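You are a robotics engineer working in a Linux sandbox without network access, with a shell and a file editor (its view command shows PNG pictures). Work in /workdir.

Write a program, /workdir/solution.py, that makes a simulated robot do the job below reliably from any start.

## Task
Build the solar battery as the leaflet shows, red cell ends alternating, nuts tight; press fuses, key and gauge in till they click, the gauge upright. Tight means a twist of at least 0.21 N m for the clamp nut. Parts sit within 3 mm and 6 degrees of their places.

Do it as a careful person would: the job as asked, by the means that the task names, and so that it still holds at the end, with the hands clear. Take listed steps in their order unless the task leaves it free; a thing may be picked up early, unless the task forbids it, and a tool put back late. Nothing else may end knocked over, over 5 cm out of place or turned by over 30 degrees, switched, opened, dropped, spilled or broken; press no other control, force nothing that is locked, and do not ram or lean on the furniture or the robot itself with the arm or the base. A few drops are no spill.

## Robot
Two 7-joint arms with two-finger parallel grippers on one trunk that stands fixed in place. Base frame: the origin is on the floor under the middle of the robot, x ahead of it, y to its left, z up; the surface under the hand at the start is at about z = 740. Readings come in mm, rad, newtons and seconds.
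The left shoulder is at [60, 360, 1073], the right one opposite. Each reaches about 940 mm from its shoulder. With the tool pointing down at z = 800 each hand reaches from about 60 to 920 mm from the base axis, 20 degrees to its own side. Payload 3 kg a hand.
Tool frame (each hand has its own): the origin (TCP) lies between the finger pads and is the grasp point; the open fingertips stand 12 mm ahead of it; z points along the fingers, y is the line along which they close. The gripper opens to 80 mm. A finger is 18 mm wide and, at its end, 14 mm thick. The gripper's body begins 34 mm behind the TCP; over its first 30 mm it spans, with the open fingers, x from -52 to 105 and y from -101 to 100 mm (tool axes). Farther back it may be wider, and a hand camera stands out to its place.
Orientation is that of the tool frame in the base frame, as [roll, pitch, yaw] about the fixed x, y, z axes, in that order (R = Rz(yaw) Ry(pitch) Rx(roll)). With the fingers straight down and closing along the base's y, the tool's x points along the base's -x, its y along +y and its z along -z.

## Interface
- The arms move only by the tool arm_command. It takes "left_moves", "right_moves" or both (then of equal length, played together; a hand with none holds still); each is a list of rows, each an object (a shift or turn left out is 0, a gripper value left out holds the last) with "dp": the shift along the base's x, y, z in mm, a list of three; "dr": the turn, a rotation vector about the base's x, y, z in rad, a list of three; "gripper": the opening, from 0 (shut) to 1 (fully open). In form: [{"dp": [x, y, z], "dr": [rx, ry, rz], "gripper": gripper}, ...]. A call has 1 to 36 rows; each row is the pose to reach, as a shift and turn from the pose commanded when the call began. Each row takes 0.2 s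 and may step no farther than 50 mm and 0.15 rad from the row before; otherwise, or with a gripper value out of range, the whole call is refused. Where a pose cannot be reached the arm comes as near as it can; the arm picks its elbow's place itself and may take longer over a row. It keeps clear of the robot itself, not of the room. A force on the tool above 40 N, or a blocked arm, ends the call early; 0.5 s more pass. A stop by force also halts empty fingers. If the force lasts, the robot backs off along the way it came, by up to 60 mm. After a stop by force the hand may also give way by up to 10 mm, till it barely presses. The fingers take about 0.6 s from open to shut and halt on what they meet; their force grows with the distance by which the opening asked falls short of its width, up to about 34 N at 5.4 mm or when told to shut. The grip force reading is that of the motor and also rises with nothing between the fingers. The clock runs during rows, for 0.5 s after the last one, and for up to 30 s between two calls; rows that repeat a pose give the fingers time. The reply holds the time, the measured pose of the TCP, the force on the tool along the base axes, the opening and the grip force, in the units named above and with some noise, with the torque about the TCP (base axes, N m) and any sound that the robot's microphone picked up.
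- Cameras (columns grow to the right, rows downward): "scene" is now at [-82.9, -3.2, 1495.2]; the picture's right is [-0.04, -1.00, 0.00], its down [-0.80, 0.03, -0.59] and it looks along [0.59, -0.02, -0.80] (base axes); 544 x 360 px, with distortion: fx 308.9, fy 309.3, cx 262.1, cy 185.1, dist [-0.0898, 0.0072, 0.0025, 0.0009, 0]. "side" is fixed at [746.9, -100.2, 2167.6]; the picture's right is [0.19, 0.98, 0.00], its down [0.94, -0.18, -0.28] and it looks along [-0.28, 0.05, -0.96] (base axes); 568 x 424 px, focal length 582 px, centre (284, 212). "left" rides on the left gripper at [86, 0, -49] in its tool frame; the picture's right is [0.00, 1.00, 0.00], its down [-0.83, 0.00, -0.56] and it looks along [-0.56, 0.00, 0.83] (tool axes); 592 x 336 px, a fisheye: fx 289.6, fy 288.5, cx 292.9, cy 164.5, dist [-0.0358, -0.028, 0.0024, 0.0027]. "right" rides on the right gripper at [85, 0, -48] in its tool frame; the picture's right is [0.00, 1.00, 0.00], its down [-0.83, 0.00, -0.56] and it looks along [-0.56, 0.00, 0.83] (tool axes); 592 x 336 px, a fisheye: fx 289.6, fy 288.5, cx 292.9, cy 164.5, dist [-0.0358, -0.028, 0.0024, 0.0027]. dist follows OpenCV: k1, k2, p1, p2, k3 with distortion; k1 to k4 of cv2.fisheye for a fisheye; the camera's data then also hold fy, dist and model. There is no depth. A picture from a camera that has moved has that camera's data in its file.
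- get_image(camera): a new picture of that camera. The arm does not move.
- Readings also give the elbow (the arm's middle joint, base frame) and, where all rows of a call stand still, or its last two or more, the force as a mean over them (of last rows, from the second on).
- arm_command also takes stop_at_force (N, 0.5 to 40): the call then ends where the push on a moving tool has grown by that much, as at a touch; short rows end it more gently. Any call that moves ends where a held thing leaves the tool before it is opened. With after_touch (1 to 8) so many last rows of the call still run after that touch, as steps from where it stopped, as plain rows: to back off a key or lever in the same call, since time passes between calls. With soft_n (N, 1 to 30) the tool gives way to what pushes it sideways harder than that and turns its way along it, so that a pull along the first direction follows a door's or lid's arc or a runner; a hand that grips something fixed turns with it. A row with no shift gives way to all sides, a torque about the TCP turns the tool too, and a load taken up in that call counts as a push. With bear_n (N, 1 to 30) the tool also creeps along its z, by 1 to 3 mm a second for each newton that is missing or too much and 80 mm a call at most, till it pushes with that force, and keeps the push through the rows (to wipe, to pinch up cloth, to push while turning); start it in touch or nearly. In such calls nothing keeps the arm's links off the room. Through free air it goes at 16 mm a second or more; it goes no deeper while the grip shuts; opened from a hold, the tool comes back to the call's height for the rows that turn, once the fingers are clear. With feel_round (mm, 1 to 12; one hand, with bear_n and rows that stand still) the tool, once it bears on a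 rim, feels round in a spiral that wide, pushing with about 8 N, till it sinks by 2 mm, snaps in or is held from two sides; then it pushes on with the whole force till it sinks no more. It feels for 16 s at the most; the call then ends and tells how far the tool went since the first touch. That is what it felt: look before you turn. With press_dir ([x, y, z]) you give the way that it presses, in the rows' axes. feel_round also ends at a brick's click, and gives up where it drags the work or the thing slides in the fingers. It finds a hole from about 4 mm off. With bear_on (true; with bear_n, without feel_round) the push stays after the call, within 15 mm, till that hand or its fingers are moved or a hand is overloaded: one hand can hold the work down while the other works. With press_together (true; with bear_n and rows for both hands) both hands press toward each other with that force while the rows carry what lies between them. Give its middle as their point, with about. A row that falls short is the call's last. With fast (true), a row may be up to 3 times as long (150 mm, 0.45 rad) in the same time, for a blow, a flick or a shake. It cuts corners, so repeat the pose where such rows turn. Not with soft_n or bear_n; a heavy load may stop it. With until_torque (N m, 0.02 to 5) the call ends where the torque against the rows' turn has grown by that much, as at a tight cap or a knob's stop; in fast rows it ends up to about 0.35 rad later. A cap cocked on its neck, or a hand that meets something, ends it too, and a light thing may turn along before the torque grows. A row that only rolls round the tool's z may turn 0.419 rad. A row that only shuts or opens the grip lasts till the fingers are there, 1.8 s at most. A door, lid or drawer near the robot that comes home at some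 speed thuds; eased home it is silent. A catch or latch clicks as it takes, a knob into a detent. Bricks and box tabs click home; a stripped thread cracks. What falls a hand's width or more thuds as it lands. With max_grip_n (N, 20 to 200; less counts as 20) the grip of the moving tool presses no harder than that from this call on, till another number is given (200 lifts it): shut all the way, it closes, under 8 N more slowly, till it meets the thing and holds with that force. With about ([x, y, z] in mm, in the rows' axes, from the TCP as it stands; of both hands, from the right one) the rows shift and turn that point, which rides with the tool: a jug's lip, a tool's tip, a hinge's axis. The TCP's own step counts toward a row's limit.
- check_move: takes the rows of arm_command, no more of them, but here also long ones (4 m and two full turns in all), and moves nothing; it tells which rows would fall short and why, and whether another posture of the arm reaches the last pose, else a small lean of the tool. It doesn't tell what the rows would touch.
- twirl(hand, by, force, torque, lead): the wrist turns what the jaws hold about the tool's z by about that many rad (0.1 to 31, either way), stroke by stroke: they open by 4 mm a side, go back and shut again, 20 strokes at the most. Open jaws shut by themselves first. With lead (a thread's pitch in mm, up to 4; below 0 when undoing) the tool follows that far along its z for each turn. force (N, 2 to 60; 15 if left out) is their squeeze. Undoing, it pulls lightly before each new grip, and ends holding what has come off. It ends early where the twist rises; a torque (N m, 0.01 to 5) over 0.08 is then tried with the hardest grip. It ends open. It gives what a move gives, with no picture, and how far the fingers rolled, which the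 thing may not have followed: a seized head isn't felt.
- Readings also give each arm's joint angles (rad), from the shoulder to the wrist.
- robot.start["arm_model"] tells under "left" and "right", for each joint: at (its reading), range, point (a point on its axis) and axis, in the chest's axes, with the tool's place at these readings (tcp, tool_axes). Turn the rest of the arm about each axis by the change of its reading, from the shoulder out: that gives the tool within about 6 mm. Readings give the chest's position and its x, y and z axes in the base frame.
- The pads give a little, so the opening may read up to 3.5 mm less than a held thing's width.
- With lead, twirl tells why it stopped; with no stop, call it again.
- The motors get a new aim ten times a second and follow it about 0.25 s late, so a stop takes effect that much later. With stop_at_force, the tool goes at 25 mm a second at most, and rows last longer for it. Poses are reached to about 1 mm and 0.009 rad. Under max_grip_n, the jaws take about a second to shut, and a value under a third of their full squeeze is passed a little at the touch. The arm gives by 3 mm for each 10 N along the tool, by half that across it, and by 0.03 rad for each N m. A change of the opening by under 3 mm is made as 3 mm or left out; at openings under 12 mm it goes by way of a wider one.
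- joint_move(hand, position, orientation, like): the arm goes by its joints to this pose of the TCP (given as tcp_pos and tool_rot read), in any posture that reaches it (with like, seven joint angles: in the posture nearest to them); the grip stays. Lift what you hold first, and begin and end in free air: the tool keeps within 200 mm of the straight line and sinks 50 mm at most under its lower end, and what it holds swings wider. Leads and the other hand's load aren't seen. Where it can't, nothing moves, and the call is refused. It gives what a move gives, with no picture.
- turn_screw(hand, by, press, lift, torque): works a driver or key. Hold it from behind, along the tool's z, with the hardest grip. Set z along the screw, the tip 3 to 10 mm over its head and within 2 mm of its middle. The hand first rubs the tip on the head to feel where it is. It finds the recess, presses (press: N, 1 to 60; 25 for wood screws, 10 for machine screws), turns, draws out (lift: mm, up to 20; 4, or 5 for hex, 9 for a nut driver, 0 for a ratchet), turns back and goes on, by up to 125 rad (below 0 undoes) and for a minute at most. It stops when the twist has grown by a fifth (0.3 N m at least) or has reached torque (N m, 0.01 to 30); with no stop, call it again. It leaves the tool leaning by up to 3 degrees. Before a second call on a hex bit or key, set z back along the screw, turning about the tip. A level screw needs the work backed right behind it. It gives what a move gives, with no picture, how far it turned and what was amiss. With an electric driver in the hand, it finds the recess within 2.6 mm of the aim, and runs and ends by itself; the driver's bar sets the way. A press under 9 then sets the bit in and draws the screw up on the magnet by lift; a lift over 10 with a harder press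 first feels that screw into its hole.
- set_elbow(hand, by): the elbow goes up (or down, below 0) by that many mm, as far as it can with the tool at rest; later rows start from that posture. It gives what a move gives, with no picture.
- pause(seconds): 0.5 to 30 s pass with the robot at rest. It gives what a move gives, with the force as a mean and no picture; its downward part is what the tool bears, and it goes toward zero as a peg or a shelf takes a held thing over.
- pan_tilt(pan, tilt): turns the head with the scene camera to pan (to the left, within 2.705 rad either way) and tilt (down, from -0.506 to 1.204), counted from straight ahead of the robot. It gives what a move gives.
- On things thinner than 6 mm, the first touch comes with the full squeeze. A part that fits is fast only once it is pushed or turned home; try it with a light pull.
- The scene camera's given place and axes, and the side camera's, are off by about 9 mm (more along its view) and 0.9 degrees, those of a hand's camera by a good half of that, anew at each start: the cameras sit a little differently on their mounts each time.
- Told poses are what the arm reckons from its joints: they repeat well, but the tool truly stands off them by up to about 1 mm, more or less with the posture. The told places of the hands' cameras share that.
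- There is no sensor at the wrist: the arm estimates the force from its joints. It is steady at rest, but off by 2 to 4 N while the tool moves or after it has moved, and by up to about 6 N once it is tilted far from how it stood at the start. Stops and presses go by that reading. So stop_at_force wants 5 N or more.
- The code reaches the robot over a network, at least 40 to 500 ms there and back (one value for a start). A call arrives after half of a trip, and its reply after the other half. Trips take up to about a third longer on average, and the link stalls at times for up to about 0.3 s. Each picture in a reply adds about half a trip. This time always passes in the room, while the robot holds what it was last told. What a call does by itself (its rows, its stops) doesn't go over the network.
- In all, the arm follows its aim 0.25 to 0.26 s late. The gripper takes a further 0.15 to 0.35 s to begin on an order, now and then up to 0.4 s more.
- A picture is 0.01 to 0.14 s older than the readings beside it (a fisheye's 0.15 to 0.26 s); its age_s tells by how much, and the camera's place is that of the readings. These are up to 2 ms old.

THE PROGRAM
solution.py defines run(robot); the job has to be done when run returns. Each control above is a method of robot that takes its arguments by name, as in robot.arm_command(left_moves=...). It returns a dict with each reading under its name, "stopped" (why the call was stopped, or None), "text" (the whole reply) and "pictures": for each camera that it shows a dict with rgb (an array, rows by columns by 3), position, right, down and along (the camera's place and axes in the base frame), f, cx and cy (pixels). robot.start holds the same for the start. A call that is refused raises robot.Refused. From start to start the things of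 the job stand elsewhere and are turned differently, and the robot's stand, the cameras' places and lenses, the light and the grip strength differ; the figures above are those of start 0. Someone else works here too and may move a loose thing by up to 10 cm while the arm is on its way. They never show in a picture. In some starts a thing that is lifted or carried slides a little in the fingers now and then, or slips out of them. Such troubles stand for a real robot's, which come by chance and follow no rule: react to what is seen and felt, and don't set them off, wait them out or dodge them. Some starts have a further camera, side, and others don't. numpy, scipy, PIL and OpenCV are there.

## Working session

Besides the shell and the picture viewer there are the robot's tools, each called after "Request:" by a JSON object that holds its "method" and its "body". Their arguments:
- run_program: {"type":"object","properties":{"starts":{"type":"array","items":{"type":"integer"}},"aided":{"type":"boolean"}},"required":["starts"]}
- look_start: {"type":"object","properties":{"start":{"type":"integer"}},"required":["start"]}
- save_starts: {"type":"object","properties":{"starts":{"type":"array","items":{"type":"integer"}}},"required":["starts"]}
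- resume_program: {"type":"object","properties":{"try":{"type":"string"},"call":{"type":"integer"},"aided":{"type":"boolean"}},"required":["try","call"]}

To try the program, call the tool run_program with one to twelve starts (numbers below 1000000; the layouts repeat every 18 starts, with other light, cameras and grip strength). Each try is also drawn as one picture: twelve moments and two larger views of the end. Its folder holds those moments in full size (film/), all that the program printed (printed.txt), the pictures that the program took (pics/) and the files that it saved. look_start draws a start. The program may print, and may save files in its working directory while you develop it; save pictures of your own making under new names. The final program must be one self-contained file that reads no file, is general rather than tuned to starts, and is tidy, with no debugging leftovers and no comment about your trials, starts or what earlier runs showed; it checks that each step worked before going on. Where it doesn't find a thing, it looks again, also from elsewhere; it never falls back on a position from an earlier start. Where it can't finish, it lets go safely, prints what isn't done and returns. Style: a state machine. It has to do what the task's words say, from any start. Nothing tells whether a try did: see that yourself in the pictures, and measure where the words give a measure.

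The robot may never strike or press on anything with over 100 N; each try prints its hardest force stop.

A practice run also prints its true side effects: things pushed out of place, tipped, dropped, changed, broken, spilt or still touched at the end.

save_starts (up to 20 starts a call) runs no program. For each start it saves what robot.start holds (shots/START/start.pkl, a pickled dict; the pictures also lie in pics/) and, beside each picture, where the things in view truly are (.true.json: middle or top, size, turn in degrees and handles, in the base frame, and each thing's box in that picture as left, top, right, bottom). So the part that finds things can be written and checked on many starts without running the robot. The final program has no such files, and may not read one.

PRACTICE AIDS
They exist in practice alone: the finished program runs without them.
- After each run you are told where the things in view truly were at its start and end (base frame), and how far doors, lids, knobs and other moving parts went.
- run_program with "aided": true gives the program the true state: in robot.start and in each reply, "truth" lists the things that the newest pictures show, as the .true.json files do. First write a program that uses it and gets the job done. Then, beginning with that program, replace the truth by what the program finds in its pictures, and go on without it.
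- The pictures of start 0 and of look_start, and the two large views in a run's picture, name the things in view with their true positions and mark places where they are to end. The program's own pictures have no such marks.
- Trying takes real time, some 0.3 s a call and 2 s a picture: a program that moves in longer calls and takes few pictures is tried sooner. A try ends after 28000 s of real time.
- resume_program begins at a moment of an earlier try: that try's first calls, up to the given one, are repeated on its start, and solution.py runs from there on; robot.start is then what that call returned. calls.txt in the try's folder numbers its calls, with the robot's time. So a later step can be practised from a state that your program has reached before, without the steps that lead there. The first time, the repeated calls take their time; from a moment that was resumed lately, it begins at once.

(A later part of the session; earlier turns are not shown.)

```bash
cd /workdir && cat src/h_motion.py src/i_plan.py
```

```text
# ---------------------------------------------------------------- moving and looking

CRUISE_Z = TABLE_Z + 180
ELBOW_ROOM, FARTHEST_ASIDE = 370.0, 760.0


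def camera_pose(target, distance, yaw, lean):
    """The tool pose whose camera looks at the target, leaning that far from straight down."""
    axes = rot(Z * yaw) @ rot(Y * (CAMERA_PITCH - lean)) @ DOWN
    return pose(target - axes @ (distance * CAMERA_AXIS + CAMERA_PLACE), axes)


class Mover:
    """Both arms amid the known things."""

    def __init__(self, robot):
        self.robot = robot
        self.arms = [Arm(robot, "right"), Arm(robot, "left")]
        self.case, self.things = None, []

    def other(self, arm):
        return self.arms[arm is self.arms[0]]

    def around(self, *excepted):
        """The things that stand somewhere, but for these."""
        held = [arm.held for arm in self.arms]
        return [thing for thing in self.things if thing not in excepted and thing not in held]

    def room_for(self, arm, T, opening, *excepted):
        """The spare room of the hand, with what it holds, at a pose."""
        things, other = self.around(*excepted), self.other(arm)
        least = clearance(T, opening, things)
        if arm.held:
            carried = Thing(arm.held.shape, T @ arm.in_hand)
            least = min([least] + [things_gap(carried, thing) for thing in things])
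        if length(T[:3, 3] - other.T[:3, 3]) < 550:
            least = min(least, hands_clearance(T, opening, other.T, other.opening))
        return least

    def admits(self, arm, T, opening):
        return stretch(arm, T) < 20 and self.room_for(arm, T, opening) >= 0

    def cruising(self, arm, T, extra):
        """The pose raised, if need be, till the hand and what it holds pass over all but the leaflet."""
        low = hand_points(T, arm.opening)[:, 2].min()
        if arm.held:
            low = min(low, foot_of(Thing(arm.held.shape, T @ arm.in_hand)))
        return shifted(T, Z * max(0.0, CRUISE_Z + extra - low))

    def ways(self, arm, goal):
        """Lists of stops on the way to the goal, the safest first."""
        for extra in (0, 50, 120):
            over_here, over_there = self.cruising(arm, arm.T, extra), self.cruising(arm, goal, extra)
            yield [over_here, over_there, goal]
            yield [over_here, shifted(over_here, -X * (70 + extra)), shifted(over_there, -X * (70 + extra)), over_there, goal]
            level = pose([450, (arm.T[1, 3] + goal[1, 3]) / 2, max(1000, over_here[2, 3], over_there[2, 3])], DOWN)
            yield [over_here, level, over_there, goal]
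        yield from ([over_there, goal], [over_here, goal], [level, over_there, goal], [over_here, level, goal], [level, goal])

    def route(self, arm, goal, opening):
        """The poses up, across and down to the goal; None if no way is clear and in reach."""
        needed = min(12, self.room_for(arm, arm.T, arm.opening), self.room_for(arm, goal, opening)) - 2
        for stops in self.ways(arm, goal) if self.admits(arm, goal, opening) else ():
            poses, joints, at = [], arm.joints, arm.T
            for stop in stops:
                course = arm.course(joints, at, stop)
                if course is None:
                    break
                if not np.allclose(stop, at):
                    poses += between(at, stop, course[0])
                    if stop is not goal and length(stop[:3, 3] - at[:3, 3]) > 60:
                        poses.append(stop)
                joints, at = course[1], stop
            else:
                if wrist_clearance(arm, joints, self.around()) >= 0 and all(
                        self.room_for(arm, T, opening if T[2, 3] > arm.T[2, 3] else arm.opening) >= needed for T in poses):
                    return poses or [goal]
        return None

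    def reach(self, arm, goals, opening=None):
        """Goes to the first of the goals to which there is a way, if need be from the ready posture. Tells whether it did."""
        width = arm.opening if opening is None else opening
        for afresh in (False, True):
            if afresh:
                goals = [goal for goal in goals if self.admits(arm, goal, width) and arm.course(*arm.ready, goal)]
                if goals:
                    self.get_ready(arm)
            if poses := next(filter(None, (self.route(arm, goal, width) for goal in goals)), None):
                arm.travel(poses, opening)
                return True
        return False

    def get_ready(self, arm):
        """Brings the arm to the pose and posture from which the planner reckons."""
        joints, T = arm.ready
        arm.travel(self.route(arm, T, arm.opening) or between(arm.T, self.cruising(arm, arm.T, 130)))
        if np.abs(joints - arm.joints).max() > 0.3:
            arm.take_posture(joints, T)

    def go(self, arm, goals, opening=None):
        """Like reach, once the other arm is out of the way."""
        other = self.other(arm)
        farthest = max(other.side * T[1, 3] for T in (arm.T, goals[0]))
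        if not other.held and other.side * other.T[1, 3] < min(farthest + ELBOW_ROOM, FARTHEST_ASIDE) - 5:
            self.park(other, max(farthest, other.side * self.case.T[1, 3] + 120))
        self.straighten(arm)
        return self.reach(arm, goals, opening)

    def straighten(self, arm):
        """The elbow creeps round as the arm works; this brings it back, with the empty hand well clear of all."""
        if not arm.held and arm.usual_posture() is not None:
            high = self.cruising(arm, arm.T, 50)
            if self.room_for(arm, high, arm.opening) >= FAR and arm.follow(arm.joints, [high]) is not None:
                arm.line(high)
                if (joints := arm.usual_posture()) is not None:
                    arm.take_posture(joints, arm.T)

    def park(self, arm, farthest):
        """Takes the arm aside, so that the other one can come that far over to its side."""
        aside = arm.side * np.clip(farthest + ELBOW_ROOM, 330, FARTHEST_ASIDE)
        places = itertools.product((420, 520), (1080, 1000), (0, -0.8 * arm.side))
        if not self.reach(arm, [pose([x, aside, z], rot(Z * yaw) @ DOWN) for x, z, yaw in places]):
            raise Trouble(f"the {arm.name} arm finds no way aside")
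        self.straighten(arm)

    def look(self, arm):
        """A view from the hand's camera. Its place is reckoned from the tool's, so that the two agree."""
        picture = self.robot.get_image(camera=arm.name)["pictures"][arm.name]
        return View(dict(picture, position=apply(arm.T, CAMERA_PLACE)), arm.lens, [(a.T, a.opening) for a in self.arms])

    def look_at(self, arm, target, distance, yaws, leans):
        """A view of the target from the first pose that can be had, or None."""
        goals = [camera_pose(target, distance, yaw, lean) for yaw in yaws for lean in leans]
        return self.look(arm) if self.go(arm, goals) else None


# ---------------------------------------------------------------- the leaflet's steps, and how to hold each part

@dataclass(eq=False)
class Step:
    """A part's place in the case's frame. entry is the height over that place at which it meets its rim or post."""
    shape: Shape
    place: np.ndarray
    entry: float
    ending: str = "rest"
    part: Thing = None
    troubles: int = 0
    bumps: int = 0
    plans: int = 0
    setbacks: Counter = field(default_factory=Counter)

    def twins(self):
        """The turns about the upright that leave the step done."""
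        count = 1 if self.shape is GAUGE else self.shape.folds or 12
        return [pose(axes=rot(Z * 2 * PI * k / count)) for k in range(count)]


def leaflet_steps():
    washer = FLOOR + WASHER_TOP
    return [
        *[Step(FUSES[colour], pose([SOCKET_X, y, DECK - 12]), 12, "click") for colour, y in FUSE_Y.items()],
        Step(KEY, pose([SOCKET_X, KEY_Y, DECK - 16]), 16, "click"),
        Step(GAUGE, pose([SOCKET_X, GAUGE_Y, DECK - 14]), 14, "click"),
        *[Step(INSULATOR, pose([0, y, FLOOR]), 40 - FLOOR) for y in SLOT_Y],
        *[Step(CELL, pose([0, y, FLOOR], rot(Z * PI * k)), 40 - FLOOR) for k, y in enumerate(POCKET_Y)],
        *[Step(LINK, pose([POST_X * (-1) ** k, y, washer]), 10) for k, y in enumerate(SLOT_Y)],
        Step(TERMINALS["red"], pose([-POST_X, POCKET_Y[0], washer]), 10),
        Step(TERMINALS["black"], pose([-POST_X, POCKET_Y[3], washer]), 10),
        Step(PRESSURE_PLATE, pose([0, 0, SHOULDER]), ROD_TOP - SHOULDER),
        *[Step(NUT, pose([0, y, SHOULDER + 12]), ROD_TOP - SHOULDER - 12, "screw") for y in ROD_Y]]


@dataclass
class Hold:
    arm: Arm
    grip: Grip
    cost: float


@dataclass
class Plan:
    """The holds through which a part goes on its way to the target, and its pose as it passes from hand to hand."""
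    part: Thing
    holds: list
    target: np.ndarray
    meeting: np.ndarray = None

    @property
    def cost(self):
        return sum(hold.cost for hold in self.holds) + HANDOVER_COST * (len(self.holds) - 1)


LEAST_PLAY, HANDOVER_COST, SETBACK_COST, HANDOVER_Z, HOVER = 2.5, 12.0, 8.0, 1075.0, 110.0


class Planner:
    """Chooses the arms and grips for taking a part to a target. things are all that stands about, but for the part.

    setbacks counts how often each grip has failed. caution is the extra room that the hand needs where it lifts the part.
    """

    def __init__(self, arms, things, setbacks, caution=0.0):
        self.arms, self.things, self.setbacks, self.caution, self.known = arms, things, setbacks, caution, {}

    def crowding(self, T, width, spare=0.0):
        """The cost of letting the hand down to a pose; infinite if it doesn't fit."""
        key = (*np.round(T[:3].ravel(), 2) + 0.0, width)
            room = FAR if T[2, 2] < -0.8 else -FAR
            for up in (0, 60):
                if room >= 0:
                    room = min(room, clearance(shifted(T, Z * up), width + 2 * LEAST_PLAY, self.things))
            self.known[key] = room
        return max(0.0, 6 - self.known[key]) ** 2 / 5 if self.known[key] >= spare else math.inf

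    def reaches(self, arm, T):
        """Whether the arm gets down to a pose from over it."""
        key = (*np.round(T[:3].ravel(), 2) + 0.0, arm)
            rise = max(HOVER, CRUISE_Z + 30 - T[2, 3])
            course = arm.course(*arm.ready, shifted(T, Z * rise)) if stretch(arm, T) < 12 else None
            joints = arm.follow(course[1], [shifted(T, Z * rise / 2), T]) if course else None
            self.known[key] = joints is not None and wrist_clearance(arm, joints, self.things) >= 0

    def holds(self, T, grips, spare=0.0):
        """The holds that have room at a part in this pose, the cheapest first."""
        options = [(self.crowding(T @ grip.T, grip.width, spare), grip) for grip in grips]
        return sorted((Hold(arm, grip, cost + grip.cost / 2 + SETBACK_COST * self.setbacks[grip] + stretch(arm, T @ grip.T))
                       for cost, grip in options if cost < math.inf for arm in self.arms), key=lambda hold: hold.cost)

    def lifts(self, part, most):
        """The holds in reach that lift the part: first its own grips, then rough ones."""
        for rough in (False, True):
            holds = self.holds(part.T, pinches(part) if rough else part.shape.grips, self.caution)
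            yield list(itertools.islice((hold for hold in holds if self.reaches(hold.arm, part.T @ hold.grip.T)), most))

    def ease(self, part):
        """2 if one of its own grips lifts the part, 1 if only a rough one does, else 0."""
        return next((2 - k for k, lifts in enumerate(self.lifts(part, 1)) if lifts), 0)

    def plan(self, part, targets):
        """The cheapest plan that is in reach, or None."""
        lifts, plans = self.holds(part.T, part.shape.grips, self.caution), []
        for target in targets:
            for first, last in itertools.product(lifts, self.holds(target, part.shape.grips)):
                if first.arm is last.arm and first.grip is last.grip:
                    plans.append(Plan(part, [replace(first, cost=first.cost + last.cost)], target))
                elif first.arm is not last.arm and abs(first.grip.approach @ last.grip.approach) < 0.1:
                    plans.append(Plan(part, [first, last], target))
        return next(filter(self.works, sorted(plans, key=lambda plan: plan.cost)), None)

    def works(self, plan):
        """Tells whether the arms can follow the plan, and fills in where they meet."""
        first, last = plan.holds[0], plan.holds[-1]
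        if not (self.reaches(first.arm, plan.part.T @ first.grip.T) and self.reaches(last.arm, plan.target @ last.grip.T)):
            return False
        plan.meeting = self.meeting(first, last) if first is not last and can_pass(first.grip, last.grip) else None
        return first is last or plan.meeting is not None

    def meeting(self, giver, taker):
        """A pose of the part in which the giver holds it from the side and the taker comes from above, or None."""
        hanging = pose(axes=taker.grip.hanging)
        side = hanging @ giver.grip.T
        for x, bearing in itertools.product((430, 500, 370), (1.2, 0.8, 1.57, 0.4)):
            turn = -giver.arm.side * bearing - math.atan2(side[1, 2], side[0, 2])
            T = pose([x, 0, HANDOVER_Z - side[2, 3]], rot(Z * turn)) @ hanging
            if giver.arm.course(*giver.arm.ready, T @ giver.grip.T) and self.reaches(taker.arm, T @ taker.grip.T):
                return T
        return None

    def shift(self, part, lifts, target):
        """The cheapest plan by which one of these holds takes the part to the target, or None."""
        holds = [replace(hold, cost=hold.cost + stretch(hold.arm, target @ hold.grip.T) + crowding) for hold in lifts
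                 if (crowding := self.crowding(target @ hold.grip.T, hold.grip.width)) < math.inf]
        return next(filter(self.works, (Plan(part, [hold], target) for hold in sorted(holds, key=lambda hold: hold.cost))), None)

    def aside(self, part, on_table, wanted=lambda T: True):
        """A plan that takes the part to an open place on the table that is wanted there, or None."""
        for lifts in filter(None, self.lifts(part, 16)):
            plans = filter(None, (self.shift(part, lifts, T) for T in open_places(part, self.things, on_table)))
            if plan := next((plan for plan in itertools.islice(plans, 32) if wanted(plan.target)), None):
                return plan
        return None

    def turning(self, part, on_table):
        """A plan that lays a part that is upside down on its side, or sets one on its side upright; None if there is none."""
        rest = next(rest for rest in part.shape.rests if (abs(rest[2, 2]) < 0.5 if part.upside_down else rest[2, 2] > 0.9))
        return self.plan(part, open_places(Thing(part.shape, pose(part.T[:3, 3], rest)), self.things, on_table, 8))

    def unload(self, arm, on_table):
        """A plan that sets what the arm holds down on an open place."""
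        hanging = Thing(arm.held.shape, pose(arm.held.T[:3, 3], arm.grip.hanging))
        for T in open_places(hanging, self.things, on_table):
            if self.crowding(T @ inv(arm.in_hand), arm.grip.width) < math.inf and self.reaches(arm, T @ inv(arm.in_hand)):
                return Plan(arm.held, [Hold(arm, arm.grip, 0)], T)
        raise Trouble(f"there is no room to put the {arm.held.shape.name} down")


@cache
def can_pass(first, second):
    """Whether a second hand can come down on a part that a first one holds, and the first one draw back."""
    ways = itertools.chain(
        ((first.T, first.width, shifted(second.T, -second.approach * up), second.width + 8) for up in (0, 15, 35)),
        ((first.T @ pose(-Z * back), first.width + 8, second.T, second.width) for back in (0, 15, 35)))
    return all(hands_clearance(*way) >= 0 for way in ways)


def pinches(part):
    """Rough grips from above across a small part's outline, whichever way it lies."""
    if part.shape.radius > 50:
        return []
    points = apply(part.T, part.shape.hull)
    level = max(points[:, 2].min() + 1.5, points[:, 2].max() - 19)
    points, found = points[points[:, 2] > level - 1] - part.middle, []
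    for turn, offset in itertools.product(np.arange(12) * PI / 12, (0, -4, 4)):
        across, closing, _ = rot(Z * turn).T
        spanned = points[np.abs(points @ across - offset) < 10] @ closing
        if len(spanned) and (width := np.ptp(spanned)) < FULL_OPENING - 12:
            tips = [*(part.middle + across * offset + closing * (spanned.min() + width / 2))[:2], level]
            found += [replace(grip, T=inv(part.T) @ grip.T, hanging=grip.hanging @ part.T[:3, :3], rough=True)
                      for grip in grips(tips, closing, -Z, width, LEANS, width / 2 + abs(offset))]
    return found


def stretch(arm, T):
    """The cost of a tool pose for an arm: far out, close in, over on the other side, or with the wrist wound far round."""
    out = T[:2, 3] - 200 * T[:2, 2] - arm.pivots[0, :2]
    wound = abs(wrap(yaw_and_tilt(T)[0] - math.atan2(out[1], out[0]) + 0.75 * arm.side))
    beyond = [(340 - length(out)) / 35, (-arm.side * T[1, 3] - 150) / 80, wound - 1.6]
    return ((length(out) - 520) / 170) ** 2 + np.sum(np.maximum(beyond, 0) ** 2)


def open_places(part, things, on_table, count=120):
    """Poses on the table for the part, lying as it does now: the roomiest and nearest first."""
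    grid = lattice(CHART_X, CHART_Y, [TABLE_Z])
    room = ndimage.distance_transform_edt(on_table.reshape(len(CHART_X), -1)).ravel() * CHART_STEP - 10
    for thing in things:
        outline = cKDTree(apply(thing.T, thinned(thing.shape.hull, 1500))[:, :2])
        keep_off = 60 if thing.shape is CASE else 30 * (top_of(thing) > TABLE_Z + 45)
        room = np.minimum(room, outline.query(grid[:, :2], distance_upper_bound=160)[0] - keep_off)
    room = room.reshape(len(CHART_X), -1)
    spots, places = lattice(np.arange(260, 760, 20), np.arange(-600, 700, 20)), []
    effort = length(spots - part.middle[:2]) / 30 + length(spots - [450, 0]) / 25
    for turn in np.arange(-3, 5) * PI / 4 - wrap(4 * heading(part.T)) / 4 * part.upright:
        T = resting(part.shape, rot(Z * turn) @ part.T[:3, :3], np.zeros(3), TABLE_Z)
        cells = (spots[:, None] + apply(T, thinned(part.shape.hull, 80))[:, :2] - grid[0, :2]) / CHART_STEP
        least = ndimage.map_coordinates(room, np.moveaxis(cells, -1, 0), order=1).min(1)
        merit = np.where(least > 8, np.minimum(least, 45) - effort - abs(turn), -np.inf)
        while merit.max() > -np.inf:
            places.append((merit.max(), shifted(T, [*spots[merit.argmax()], 0])))
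            merit[length(spots - spots[merit.argmax()]) < 70] = -np.inf
    return [T for _, T in sorted(places, key=lambda place: -place[0])[:count]]


def next_plan(arms, things, step, case, on_table, caution):
    """The plan for the step, or else one that moves a part aside to make it possible; None if neither."""
    loose = [thing for thing in things if thing.shape.grips and not thing.fitted]
    targets = [case.T @ step.place @ twin for twin in step.twins()]

    def planner(*without, more=()):
        return Planner(arms, [thing for thing in things if thing not in without] + list(more), step.setbacks, caution)

    def freeing(part, blockers, wanted=lambda T: True):
        """Moves the part aside, or else the nearest of the things that may be in its way."""
        plan = planner(part).aside(part, on_table, wanted)
        near = sorted((thing for thing in blockers if thing is not part),
                      key=lambda thing: things_gap(thing, part) + length(thing.middle - part.middle))
        if not plan and not planner(part).ease(part):
            for k, blocker in enumerate(near[:4]):
                if planner(part, *near[:k + 1]).ease(part):
                    return freeing(blocker, near)
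        return plan

    ghost = Thing(step.shape, targets[0])
    for later in loose:
        if later.shape is not step.shape and length(later.middle - ghost.middle) < later.shape.radius + 170:
            ease = planner(*loose, more=[ghost]).ease(later)
            if ease < 2 and ease < planner(*loose).ease(later) and (plan := freeing(later, loose)):
                return plan

    def onward(own, part):
        """A hand-over gives a quarter turn, and a gauge has to show its dial before it is taken to its place."""
        if part.upside_down or (part.shape is GAUGE and not part.upright):
            return own.turning(part, on_table)
        return own.plan(part, targets)

    parts = [thing for thing in loose if thing.shape is step.shape]
    plans = [plan for part in parts if (plan := onward(planner(part), part))]
    if plans:
        return min(plans, key=lambda plan: plan.cost)
    for part in parts:
        own = planner(part)
        if plan := freeing(part, loose, lambda T: onward(own, Thing(part.shape, T))):
            return plan
    near = sorted((thing for thing in loose if length(thing.middle - ghost.middle) < 170), key=top_of, reverse=True)
    if any(onward(planner(part, *near), part) for part in parts):
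        for blocker in near:
            if plan := freeing(blocker, loose, lambda T: length((T - ghost.T)[:2, 3]) > 190):
                return plan
    return None
```

```bash
cd /workdir && cat src/j_job.py
```

```text
# ---------------------------------------------------------------- the job

SURVEY_SPOTS = [(-200, 400), (-40, 400), (130, 400), (130, 140), (-40, 140), (-200, 140)]
CASE_VIEWS = [(290, 0.9, 0.55), (290, 0.0, 0.7), (270, -1.2, 0.35), (250, -2.5, 0.2)]
HEAD_TURNS = [(0.0, 0.9), (0.0, 1.1), (0.3, 0.9), (-0.3, 0.9), (0.0, 0.7)]
NEAR = Leeway((6, 6, 2), (0.01, 0.01, 0.15))
UNSTEADY = Leeway((4, 4, 4), (0.05, 0.05, 0.05))
SIGHTED = Leeway((4, 4, 2), (0.004, 0.004, 0.03))
HALF_TURN = pose(axes=rot(Z * PI))
MOST_TROUBLES, MOST_PLANS = 8, 20
SEATED_TWIST, LAST_TURN = 0.25, 0.26


class Job(Mover):
    """The state machine. Each state is a method that returns the next one.

    views are those of the work in hand. lost are the things that have to be looked for, as they were last known.
    case_checked tells whether the case has been looked for since a part was last taken up or let go.
    """

    def __init__(self, robot):
        super().__init__(robot)
        self.steps, self.views, self.lost = leaflet_steps(), [], []
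        self.step = self.steps[0]
        self.plan = self.on_table = None
        self.case_checked = False

    def run(self, state):
        while state:
            try:
                state = state()
            except (Trouble, self.robot.Refused) as trouble:
                print(f"{self.step.shape.name}: {trouble}")
                self.step.troubles += 1
                beyond = self.step.troubles - MOST_TROUBLES
                state = self.recover if beyond < 3 else self.give_up if beyond == 3 else None
        left = [step.shape.name for step in self.steps if not step.part]
        print("not done: " + ", ".join(left) if left else "the battery is built")

    # ------------------------------------------------------------ knowing where things are

    def find_case(self):
        picture = self.robot.start["pictures"]["scene"]
        if self.step.troubles:
            for arm in self.arms:
                self.park(arm, 250)
            pan, tilt = HEAD_TURNS[(self.step.troubles - 1) % len(HEAD_TURNS)]
            self.robot.pan_tilt(pan=pan, tilt=tilt)
            picture = self.robot.get_image(camera="scene")["pictures"]["scene"]
        T = find_case(View(picture, Lens()))
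        if T is None:
            raise Trouble("the case is not to be seen")
        self.case = Thing(CASE, pose([*T[:2, 3], TABLE_Z], rot(Z * heading(T))))
        behind = Shape("room for the leaflet", [box(300, 600, (0, 4), "white")], step=10)
        self.things = [self.case, Thing(behind, self.case.T @ pose([225, 0, 130], LEAFLET.rests[0]))]
        return self.survey

    def look_over_table(self, arm):
        yaws = np.roll([0, -0.5 * arm.side, 0.5 * arm.side], self.step.troubles)
        views = [self.look_at(arm, apply(self.case.T, [x, arm.side * y, 0]), 300, yaws, (0.15, 0.35, 0.55, 0.75))
                 for x, y in SURVEY_SPOTS]
        return [view for view in views if view]

    def survey(self):
        views = []
        for arm in self.arms:
            own = self.look_over_table(arm)
            own += [self.look_at(arm, apply(self.case.T, [-40, 0, 35]), distance, arm.side * yaw * np.array([1, 0.8, 0.6]),
                                 (lean, lean + 0.2, lean - 0.2)) for distance, yaw, lean in CASE_VIEWS]
            own = [view for view in own if view]
            self.case.T = calibrate_on_case(arm.lens, own[-7:])
            views += own
        self.case.T = fit(CASE, shifted(self.case.T, Z * (TABLE_Z - self.case.T[2, 3])), views, STANDING, reaches=(3, 2, 1.5))
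        chart = Chart(views, [self.case, find_leaflet(views, self.case)])
        chart.find([PRESSURE_PLATE, FULL_RACK, BLOCK] + [CELL] * 4)
        chart.find([LINK] * 3 + [GAUGE, KEY, NUT, NUT, *FUSES.values()])
        chart.find(list(TERMINALS.values()))
        self.things, self.on_table = chart.things, chart.on_table & ~chart.clutter()
        for thing in list(self.things):
            if thing.shape is FULL_RACK:
                thing.shape = RACK
                self.things += [Thing(INSULATOR, thing.T @ pose([0, y, RACK_FLOOR])) for y in RACK_Y]
        self.discover(views)
        return self.choose

    def missing(self):
        wanted = Counter([RACK, BLOCK] + [step.shape for step in self.steps])
        return list((wanted - Counter(thing.shape for thing in self.things)).elements())

    def discover(self, views):
        """Adds the missing things that the views show, however they lie, and those that these have pushed away."""
        for _ in range(2):
            wanted, step = self.missing(), self.step
            if not (views and wanted):
                break
            chart = Chart(views, self.things, self.on_table)
            chart.find([shape for shape in wanted if not shape.grips])
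            guesses = [Thing(step.shape, self.case.T @ step.place @ turn, fitted=True) for turn in (np.eye(4), HALF_TURN)]
            chart.find_again([shape for shape in wanted if shape.grips], self.lost + guesses)
            pushed = [thing for thing in self.things if thing not in chart.things]
            self.things = [thing if thing in self.things else replace(thing, fitted=False) for thing in chart.things]
            self.lost = [thing for thing in self.lost + pushed if thing.shape in self.missing()]
            if not pushed:
                break
        for thing in (thing for thing in self.things if not thing.fixed):
            others = self.around(thing)
            thing.T = oriented(thing, best_views(views, apply(thing.T, thing.shape.high * Z), others, 4), others)

    def lose(self, thing):
        self.things.remove(thing)
        self.lost.append(thing)

    def look_round(self, spot, arm):
        """Views of a spot from three sides."""
        turn = (0.0, 0.5, -0.5)[self.step.troubles % 3]
        views = [self.look_at(arm, spot, 270, yaw + turn + np.array([0, 0.4, -0.4]), (0.45, 0.25, 0.05)) for yaw in (-1.3, 0, 1.3)]
        return [view for view in views if view]

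    def search(self):
        views = []
        for thing in self.lost:
            if thing in self.lost:
                level = level_at(thing.middle, self.around())
                spot = np.r_[thing.middle[:2], min(thing.middle[2], level + thing.shape.radius)]
                views += self.look_round(spot, min(self.arms, key=lambda arm: abs(length((spot - arm.pivots[0])[:2]) - 520)))
                self.discover(views)
        for arm in self.arms:
            if self.lost or self.step.shape in self.missing():
                views += self.look_over_table(arm)
                self.discover(views)
        if self.step.shape in self.missing():
            raise Trouble("it is nowhere to be seen")
        self.lost = []
        return self.choose

    def follow_case(self):
        """Looks from farther off where the case stands now. What is fitted to it has gone along."""
        arm, fitted = self.plan.holds[-1].arm, [thing for thing in self.things if thing.fitted]
        spot = (self.case.middle + self.plan.target[:3, 3]) / 2
        views, loose, found = self.look_round(spot, arm), self.around(self.case, *fitted), []
        for guess in [self.case, *Chart(views, loose, self.on_table).standing(CASE, 1)] if views else ():
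            others = loose + [Thing(thing.shape, guess.T @ inv(self.case.T) @ thing.T) for thing in fitted]
            found.append(judged(CASE, fit(CASE, guess.T, views, STANDING, others), views, others))
        best = max(found, key=lambda case: case.quality, default=self.case)
        note("follow", pose_error(CASE, best.T, self.case.T), [round(case.quality, 2) for case in found])
        if best.quality > 0.5:
            move = best.T @ inv(self.case.T)
            self.plan.target = move @ self.plan.target
            for thing in [self.case, *fitted]:
                thing.T = move @ thing.T
        self.views, self.case_checked = self.views + views, True
        return self.carry if arm.held else self.check

    def sighted(self, part, leeway, least=0.5):
        """Fits the part to the views. Tells whether the newest ones bear it out."""
        others, found = self.around(part), []
        for turn in (0, -0.16, 0.16):
            T = fit(part.shape, turned(part.T, Z * turn, part.middle), self.views, leeway, others, (6, 5, 4, 3, 2, 2, 1.5))
            found.append((judged(part.shape, T, self.views[-2:], others).quality - 0.2 * abs(turn), T))
        quality, T = max(found, key=lambda candidate: candidate[0])
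        shown = len(edge_points(self.views[-1], part.shape, T, others)[0]) > 30
        if quality < least or (shown and judged(part.shape, T, self.views[-1:], others).quality < 0.7 * least):
            return False
        part.T = dial_upward(T, self.views, others) if part.shape is GAUGE and part in self.around() and part.upright else T
        return True

    def sight(self, arm, part, leeway, least=0.5):
        """Takes another view of a part before the hand goes on to it, and sees that its neighbours are where they were."""
        self.views.append(self.look(arm))
        gone = [] if self.step.troubles > 1 else [
            thing for thing in self.around(part) if not thing.fixed and length(thing.middle - arm.T[:3, 3]) < 280
            and is_gone(thing, self.views[-1], self.around(thing))]
        for thing in gone:
            self.lose(thing)
        if gone or not self.sighted(part, leeway, least):
            raise Trouble(f"the {(gone or [part])[0].shape.name} is not where it was")

    def watch(self, arm):
        """Looks how the part sits in the hand. Returns the view."""
        part, view = arm.held, self.look(arm)
        if arm.has_lost():
            raise Trouble(f"the {part.shape.name} has slipped out of the hand")
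        part.T = in_fingers(part, arm.T, view)
        arm.in_hand = inv(arm.T) @ part.T
        return view

    def case_in_view(self):
        """The case's pose as the views show it, and whether they fail to bear that out."""
        others = [thing for thing in self.things if thing is not self.case]
        frame = fit(CASE, self.case.T, self.views, SIGHTED, others, (5, 4, 3, 2, 2, 1.5))
        match, count = edge_match(CASE, frame, self.views, others)
        note("case", pose_error(CASE, frame, self.case.T)[:3], match, count)
        return frame, match < 0.36 and count > 120

    def seat(self):
        """The step's place, as the views show it."""
        frame = self.case_in_view()[0]
        seat = frame @ inv(self.case.T) @ self.plan.target
        if self.step.shape is LINK or self.step.shape in TERMINALS.values():
            posts = []
            for cell in (thing for thing in self.things if thing.shape is CELL):
                if abs(apply(inv(self.case.T), cell.middle)[1] - self.step.place[1, 3]) < 33:
                    T = fit(CELL, frame @ inv(self.case.T) @ cell.T, self.views, Leeway((1, 1, 1), (0.01, 0.01, 0.02)),
                            [thing for thing in self.things if thing is not cell], (4, 3, 2, 2, 1.5))
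                    both = apply(T, [(x, 0, WASHER_TOP) for x in (-POST_X, POST_X)])
                    posts.append(both[length(both - seat[:3, 3]).argmin()])
            seat = pose(np.mean(posts, 0), seat[:3, :3])
        return seat

    def at_place(self, shape, T):
        """Whether a thing of this shape and pose is the step's part, at or over its place."""
        return shape is self.step.shape and length((T - self.case.T @ self.step.place)[:2, 3]) < 4

    # ------------------------------------------------------------ taking a part

    def choose(self):
        todo = [step for step in self.steps if not step.part]
        if not todo or todo[0].troubles >= MOST_TROUBLES or todo[0].plans >= MOST_PLANS:
            return self.finish
        self.step, self.plan = todo[0], None
        if self.lost or self.step.shape in self.missing():
            return self.search
        for part in (thing for thing in self.things if thing.shape.grips):
            part.T = shifted(part.T, Z * max(0.0, TABLE_Z - foot_of(part)))
        self.step.plans += 1
        self.plan = next(filter(None, (next_plan(self.arms, self.things, self.step, self.case, self.on_table, caution)
                                       for caution in range(min(2 * self.step.bumps, 4), -1, -2))), None)
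        if not self.plan:
            self.lose(next(thing for thing in self.things if thing.shape is self.step.shape and not thing.fitted))
            raise Trouble("no hand can take it to its place")
        return self.approach

    def widest(self, arm, T, width, least=LEAST_PLAY):
        """How far the fingers can open round the plan's part where it has this width."""
        plays = [play for play in (9, 6, 4) if self.room_for(arm, T, width + 2 * play, self.plan.part) >= 1]
        return min(width + 2 * max([least, *plays]), FULL_OPENING)

    def approach(self):
        part, hold = self.plan.part, self.plan.holds[0]
        planned, self.views = part.T, []
        opening = self.widest(hold.arm, part.T @ hold.grip.T, hold.grip.width)
        if not self.go(hold.arm, [shifted(part.T @ hold.grip.T, Z * HOVER)], opening):
            raise Trouble(f"there is no way to the {part.shape.name}")
        self.sight(hold.arm, part, NEAR)
        part.T = oriented(part, self.views, self.around(part))
        off = pose_error(part.shape, part.T, planned)
        return self.grasp if length(off[:3]) < 6 and length(off[3:]) < 0.2 else self.choose

    def close_in(self, hold, part, leeway, lowest):
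        """Lets the open hand down round a part, looking at it on the way, and shuts the fingers."""
        arm, grip = hold.arm, hold.grip
        arm.line(shifted(part.T @ grip.T, Z * 40))
        self.sight(arm, part, leeway)
        goal = part.T @ grip.T
        goal[2, 3] = max(goal[2, 3], lowest)
        arm.line(shifted(goal, Z * 32))
        if arm.touch(goal, 8, 4.5):
            self.step.bumps += 1
            raise Trouble(f"the {arm.name} hand met something on its way to the {part.shape.name}")
        self.sight(arm, part, leeway, 0.3)
        arm.grip = grip
        arm.fingers(0)
        if arm.has_lost() or arm.opening > grip.width + 1.5:
            raise Trouble(f"the fingers did not close on the {part.shape.name}")
        arm.held, arm.in_hand = part, squared(inv(arm.T) @ part.T, grip)
        part.T, self.case_checked = arm.T @ arm.in_hand, False

    def grasp(self):
        part, hold = self.plan.part, self.plan.holds[0]
        level = max(TABLE_Z, foot_of(part))
        self.close_in(hold, part, NEAR, (part.T @ hold.grip.T)[2, 3] + level - foot_of(part) - 0.5)
        if self.step.ending == "screw" and self.at_place(part.shape, part.T):
            return self.tighten
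        self.watch(hold.arm)
        hold.arm.line(shifted(hold.arm.T, Z * HOVER), shift=25)
        return self.hand_over if len(self.plan.holds) > 1 else self.carry

    def hand_over(self):
        part, (first, second) = self.plan.part, self.plan.holds
        giver, taker, self.views = first.arm, second.arm, []
        if not self.go(giver, [self.plan.meeting @ inv(giver.in_hand)]):
            raise Trouble("there is no way to the meeting place")
        self.watch(giver)
        goal = part.T @ second.grip.T
        if not self.go(taker, [shifted(goal, Z * 90)], self.widest(taker, goal, second.grip.width, 5)):
            raise Trouble("there is no way to the meeting place")
        self.sight(taker, part, UNSTEADY)
        self.close_in(second, part, UNSTEADY, TABLE_Z)
        giver.held = None
        giver.fingers(first.grip.width + 10)
        giver.line(giver.T @ pose(-Z * 70), shift=20)
        self.watch(taker)
        self.park(giver, giver.side * self.case.T[1, 3] + 120)
        return self.carry

    # ------------------------------------------------------------ setting it down

    def carry(self):
        arm, part = self.plan.holds[-1].arm, self.plan.part
        fitting = self.at_place(part.shape, self.plan.target)
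        if not self.go(arm, [shifted(self.plan.target @ inv(arm.in_hand), Z * (70 + self.step.entry * fitting))]):
            raise Trouble(f"there is no way to the place of the {part.shape.name}")
        self.views = [self.watch(arm)]
        if not fitting:
            return self.put_down
        in_doubt = self.step.troubles > 1 or self.case_in_view()[1]
        return self.follow_case if in_doubt and not self.case_checked else self.insert

    def put_down(self):
        arm, part = self.plan.holds[-1].arm, self.plan.part
        goal = self.plan.target @ inv(arm.in_hand)
        arm.line(shifted(goal, Z * 30), shift=25)
        if not arm.touch(shifted(goal, Z * 8), 6, 4.5):
            arm.touch(shifted(goal, -Z * 6), 6, 1.5)
        self.release(arm)
        part.T = shifted(self.plan.target, (part.T - self.plan.target)[:3, 3] * [1, 1, 0])
        if arm.grip.rough or self.step.troubles or not self.sighted(part, NEAR, 0.6):
            self.lose(part)
        return self.choose

    def release(self, arm):
        """Lets go and rises, with a view from down there and one from above."""
        arm.held, self.case_checked = None, False
        arm.fingers(self.widest(arm, arm.T, arm.grip.width))
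        self.views = [self.look(arm)]
        arm.line(shifted(arm.T, Z * 75), shift=20)
        self.views.append(self.look(arm))

    def insert(self):
        arm, step = self.plan.holds[-1].arm, self.step
        arm.line(shifted(self.seat() @ inv(arm.in_hand), Z * (step.entry + 18)), shift=25)
        self.views.append(self.watch(arm))
        goal, clicks = self.seat() @ inv(arm.in_hand), arm.clicks

        def height():
            return arm.T[2, 3] - goal[2, 3]

        arm.line(shifted(goal, Z * (step.entry + 6)))
        arm.touch(shifted(goal, -Z * 8), 7, 2)
        note("sunk", arm.T[:3, 3] - goal[:3, 3], arm.force)
        if height() > step.entry - 4 and arm.clicks == clicks:
            arm.press(10, 3, feel_round=3 + min(step.troubles, 2))
            note("felt", arm.T[:3, 3] - goal[:3, 3], arm.force)
            if height() > step.entry - 3 and arm.clicks == clicks:
                raise Trouble("it does not go in")
        if step.ending == "screw":
            return self.tighten
        if step.ending == "click" or height() > 4:
            arm.press(28 if step.ending == "click" else 12)
            note("pressed", arm.T[:3, 3] - goal[:3, 3], arm.force)
        if step.ending == "click" and arm.clicks == clicks:
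            raise Trouble("it does not click")
        self.release(arm)
        return self.check

    def tighten(self):
        """Runs the nut down till it has twice been felt to bear, and then gives it a last turn with the hardest grip."""
        arm, nut = self.plan.holds[-1].arm, self.plan.part
        centre = np.r_[arm.T[:2, 3], (self.plan.target @ inv(arm.in_hand))[2, 3] + 2.5]
        arm.held, nut.T, stops = None, self.plan.target, 0
        for _ in range(7):
            stops += arm.twirl(22, SEATED_TWIST)
            note("twirl", stops, arm.T[:3, 3] - centre)
            arm.line(pose(centre, rot(Z * yaw_and_tilt(arm.unwound(LAST_TURN + 0.3))[0]) @ DOWN))
            if stops == 2:
                arm.wring(LAST_TURN)
                self.release(arm)
                return self.check
        raise Trouble("it does not come tight")

    def fault(self):
        """What the views show to be wrong with the part that was just fitted, or None."""
        shape, others, seat = self.step.shape, self.around(self.plan.part), self.seat()
        T = fit(shape, seat, self.views, Leeway((3, 3, 3), (0.05, 0.05, 0.05)), others)
        if shape is GAUGE:
            T = dial_upward(T, self.views, others)
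        off, quality = pose_error(shape, T, seat), judged(shape, T, self.views, others).quality
        note("check", off[:3], np.degrees(off[3:]).round(1), quality)
        if quality < 0.42 or np.any(np.abs(off) > [3.5, 3.5, 3.5, 0.11, 0.11, 0.09]):
            return "it does not sit in its place"
        if shape.folds == 1 and judged(shape, T @ HALF_TURN, self.views, others).quality > quality:
            return "it is the wrong way round"
        return None

    def check(self):
        """A part that seems amiss gets a second look before it is taken out again."""
        if fault := self.fault():
            if not self.case_checked:
                return self.follow_case
            raise Trouble(fault)
        self.step.part = part = self.plan.part
        part.T, part.fitted = self.plan.target, True
        return self.choose

    # ------------------------------------------------------------ when something went wrong

    def recover(self):
        """Frees the hands. A part that is still held is put down, any other one is looked for."""
        plan, self.plan = self.plan, None
        if plan:
            self.step.setbacks.update(hold.grip for hold in plan.holds)
        for arm in self.arms:
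            if arm.held and arm.has_lost():
                arm.held = None
            if not arm.held and arm.grip and arm.opening < arm.grip.width + 3:
                arm.fingers(arm.grip.width + 6)
        if plan and plan.part in self.around():
            self.lose(plan.part)
        for arm in sorted(self.arms, key=lambda arm: arm.T[2, 2]):
            self.draw_back(arm)
        for arm in self.arms:
            if arm.held:
                self.plan = Planner(self.arms, self.around(), Counter()).unload(arm, self.on_table)
                return self.carry
        return self.find_case if self.on_table is None else self.choose

    def draw_back(self, arm):
        """Takes the hand up out of tight places, or back if it lies level."""
        way = Z if arm.T[2, 2] < -0.7 else -arm.T[:3, 2]
        tight = self.room_for(arm, arm.T, arm.opening) < FAR
        goal = self.cruising(arm, shifted(arm.unwound(0.15), 70 * way * tight), 0)
        if not np.allclose(goal, arm.T):
            arm.line(goal, shift=20)

    def give_up(self):
        """Sets down what is still held right where the hand is."""
        for arm in self.arms:
            if arm.held:
                arm.touch(shifted(arm.T, Z * (TABLE_Z - 5 - foot_of(arm.held))), 6, 5)
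                arm.held = None
                arm.fingers(arm.grip.width + 8)
                arm.play(between(arm.T, shifted(arm.T, Z * 100), shift=20))
        return self.finish

    def finish(self):
        for arm in self.arms:
            self.park(arm, 100)


def squared(in_hand, grip):
    """A part's pose in the hand once the pads have turned it square and pushed it to the middle."""
    in_hand = turned(in_hand, swing(in_hand[:3, :3] @ grip.T[:3, 1], Y), apply(in_hand, grip.T[:3, 3]))
    return shifted(in_hand, -Y * apply(in_hand, grip.T[:3, 3])[1])


def run(robot):
    job = Job(robot)
    job.run(job.find_case)
```

```bash
cd /workdir && cat dev.py ed.py build.py tr.sh fix.sh | head -170; cat t6.py | head -40; ls runs* | head -30
```

```text
import glob,pickle,sys,time
_src=''.join(open(f).read() for f in sorted(glob.glob('/workdir/src/*.py')))
open('/workdir/tmp/_all.py','w').write(_src)
exec(compile(_src,'/workdir/tmp/_all.py','exec'))
from geo import mosaic,lab,grid
np.set_printoptions(precision=2,suppress=True,linewidth=170)
def draw(view,things,scale=2,others=(),crop=None,flip=True):
    im=cv2.resize(np.clip(view.image,0,255).astype(np.uint8),None,fx=scale,fy=scale,interpolation=cv2.INTER_CUBIC)
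    allp=[]
    for t in things:
        P=apply(t.T,t.shape.contours(apply(inv(t.T),view.eye))[0])
        P=P[view.sees(P+0.5*unit(view.eye-P),[o for o in list(things)+list(others) if o is not t])]
        uv=(view.project(P)+0.5)*scale-0.5; allp.append(uv)
        for u,v in uv: cv2.circle(im,(int(round(u*4)),int(round(v*4))),3,(255,0,255),-1,cv2.LINE_AA,2)
    if crop is not None:
        c=((view.project(np.array(crop[0],float))+0.5)*scale).astype(int); r=crop[1]
        im=cv2.getRectSubPix(im,(2*r,2*r),(float(c[0]),float(c[1])))
    return np.ascontiguousarray(im[::-1,::-1]) if flip and view.fisheye else im
PAL=np.array([(0,90,0),(255,0,0),(255,130,0),(255,255,0),(160,255,60),(0,80,255),(190,140,100),(90,0,110),(128,128,128),(255,255,255),(0,255,255),(0,255,255)])
def classes(view):
    c=view.colours[:10]; return (PAL[c.argmax(0)]*(c.max(0)[...,None]/255)).astype(np.uint8)
def tool_of(reply,name):
    return pose(reply[name+'_tcp_pos'],Rotation.from_euler('xyz',reply[name+'_tool_rot']).as_matrix()),reply[name+'_grip_width']
def load_views(run):
    """-> start, lenses, list of (camera, View, call no)"""
    L=pickle.load(open(f'runs/{run}/rec.pkl','rb'))
    lenses={k:Lens() for k in ('left','right','scene','side')}; hands={}; out=[]
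    for n,(name,kw,r) in enumerate(L):
        for a in ('left','right'):
            if a+'_tcp_pos' in r: hands[a]=tool_of(r,a)
        for cam,p in (r.get('pictures') or {}).items():
            out.append((cam,View(p,lenses[cam],list(hands.values())),n))
    return L[0][2],lenses,out
def truth(k):
    seen={}
    for f in glob.glob(f'shots/{k}/pics/*.true.json'):
        for t in __import__('json').load(open(f))['things']: seen[(t['name'],tuple(t['centre']))]=t
    return list(seen.values())
import os
SURVEYS={k:f'006_start{k}' for k in (0,1,2)}|{k:f'008_start{k}' for k in (3,4,5,6,8,11,14,16)}
def survey(k):
    s,lenses,V=load_views(SURVEYS[k]); f=f'tmp/cal{k}.pkl'
    if not os.path.exists(f):
        d={}
        for cam in ('right','left'):
            case=calibrate_on_case(lenses[cam],[v for c,v,n in V if c==cam and n>0][-7:]); d[cam]=(lenses[cam].mount,case.T)
        pickle.dump(d,open(f,'wb'))
    d=pickle.load(open(f,'rb'))
    for cam in d: lenses[cam].mount=d[cam][0]
    views=[v for c,v,n in V if c in d and n>0]
    T=d['right'][1].copy(); T[2,3]=TABLE_Z
    return s,V,views,Thing(CASE,fit(CASE,T,views,STANDING,reaches=(3,2,1.5)))
ALL=[FULL_RACK,CASE,BLOCK,RACK,LEAFLET,KEY,GAUGE,INSULATOR,CELL,LINK,PRESSURE_PLATE,NUT,*FUSES.values(),*TERMINALS.values()]
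BYNAME={s.name:s for s in ALL}
def saved(k): return [Thing(BYNAME[n],T,quality=q) for n,T,q in pickle.load(open(f'tmp/things{k}.pkl','rb'))]
class Run:
    """a recorded try: view(n) and the things as the program believed them at that call"""
    def __init__(s,name):
        s.dir=glob.glob(f'/workdir/runs/{name}*')[0]; d=pickle.load(open(s.dir+'/rec.pkl','rb')); s.log=d['log']; s.n0=d['n0']; s.snaps=d['snaps']; s.ev={e[0]:e for e in d['events']}
        s.pics={}
        for f in glob.glob(s.dir+'/pics/*.json'):
            if 'true' not in f: s.pics.setdefault(tuple(__import__('json').load(open(f))['position']),[]).append(f[:-5]+'.png')
    def picture(s,n,cam):
        p=dict(s.log[n-s.n0][2]['pictures'][cam]); fs=s.pics[tuple(p['position'])]
        f=[f for f in fs if os.path.basename(f) in (f'{n:03d}_{cam}.png',f'{n-s.n0:03d}_{cam}.png')] or fs
        p['rgb']=np.ascontiguousarray(cv2.imread(f[0])[...,::-1]); return p
    def view(s,n):
        _,cam,th,hands,mount,greens=s.ev[n]; L=Lens(); L.mount=mount; L.greens=list(greens)
        return View(dict(s.picture(n,cam),**({'position':apply(s.tool(n),CAMERA_PLACE)} if int(os.path.basename(s.dir)[:3])>15 else {})),L,hands)
    def things(s,n): return [Thing(BYNAME[k],T) for k,T in s.ev[n][2] if k in BYNAME]
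    def tool(s,n): return s.ev[n][3][s.ev[n][1]=='left'][0]
def sub(f,a,b):
    f='/workdir/'+f; s=open(f).read(); assert s.count(a)==1,(f,s.count(a),a); open(f,'w').write(s.replace(a,b))
def cut(f,a,b,new):
    """replace from the start of a up to (not including) b"""
    f='/workdir/'+f; s=open(f).read(); i=s.index(a); j=s.index(b,i) if b else len(s); open(f,'w').write(s[:i]+new+s[j:])
"""build.py [dev] [snap=RUN:CALL] [stop=N] [extra.py]"""
import glob,sys,pickle,base64,zlib
src=''.join(open(f).read() for f in sorted(glob.glob('/workdir/src/*.py')))
for a in sys.argv[1:]:
    if a=='dev': src+=open('/workdir/devrun.py').read()
    elif a.startswith('snap='):
        run,n=a[5:].split(':'); d=pickle.load(open(glob.glob(f'/workdir/runs/{run}*/rec.pkl')[0],'rb'))['snaps'][int(n)]
        src+='\nSNAP=%r\n'%base64.b64encode(zlib.compress(pickle.dumps(d))).decode()
    elif a.startswith('stop='): src+='\nSTOP_AFTER=%s\n'%a[5:]
    else: src+=open(a).read()
open('/workdir/solution.py','w').write(src)
compile(src,'solution.py','exec')
#!/bin/bash
# tr.sh RUN [before] [after]: context of each trouble
for d in runs/$1*; do echo "=== $d"; grep -v "^\.\.\.\." $d/printed.txt | awk '!(s==$0){print} {s=$0}' | grep -E -B${2:-4} -A${3:-2} "^[a-z ]+: |Traceback|MISSING" | cut -c1-${4:-175} | head -${5:-40}; done
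#!/bin/bash
# fix.sh RUN: put the dev log where the tools read it
for d in runs/$1*; do [ -f $d/log.txt ] && cp $d/log.txt $d/printed.txt; done
from t6split import *
from mock import Mock
def gd(g): return f"w{g.width:.0f} p{g.T[:3,3].round(0)} z{g.T[:3,2].round(2)}"+' rough'*g.rough
verbose=len(sys.argv)==2
g=lattice(CHART_X,CHART_Y); on_table=(g[:,0]>240)&(g[:,0]<950)&(g[:,1]>-600)&(g[:,1]<700)
for k in map(int,sys.argv[1:]):
    th=split(saved(k)); m=Mock(k,globals()); arms=[Arm(m,'right'),Arm(m,'left')]; case=th[0]; out=''; steps=leaflet_steps(); T0=time.time(); moves=0
    while steps:
        st=steps[0]; parts=[t for t in th if t.shape is st.shape and not t.fitted]; t0=time.time()
        if not parts: out+=' [%s missing]'%st.shape.name; steps.pop(0); continue
        p=next_plan(arms,th,steps[0],case,on_table,0) if moves<5 else None
        if p is None:
            P=Planner(arms,[t for t in th if t is not parts[0]],Counter())
            out+=f' [NO PLAN {st.shape.name} lifts {len(P.holds(parts[0].T,st.shape.grips))//2} {len(P.holds(parts[0].T,pinches(parts[0])))//2} at {parts[0].middle}]'; part=parts[0]; part.T=case.T@st.place
        else:
            part=p.part; final=length(p.target[:3,3]-(case.T@st.place)[:3,3])<1
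            out+=' '+p.holds[0].arm.name[0]+'>'*(len(p.holds)-1)+('' if final else f'({part.shape.name}{"~"*p.holds[0].grip.rough})')
            if verbose or p.holds[0].grip.rough: print(part.shape.name,p.holds[0].arm.name,' > '.join(gd(h.grip) for h in p.holds),'cost %.1f'%p.cost,round(time.time()-t0,1),'' if final else ('ASIDE',part.middle,p.target[:3,3]))
            part.T=p.target
            if not final: moves+=1; continue
        part.fitted=True; steps.pop(0); moves=0
    print(k,out,round(time.time()-T0),flush=True)
002_start0
003_start0
004_start0
005_start0
006_start0
006_start1
006_start2
007_start3
007_start4
007_start5
007_start6
007_start7
007_start8
008_start11
008_start14
008_start16
008_start3
008_start4
008_start5
008_start6
008_start8
009_start0
010_start0
011_start0
012_start0
013_start0
014_start0
015_start10
015_start12
015_start19
```

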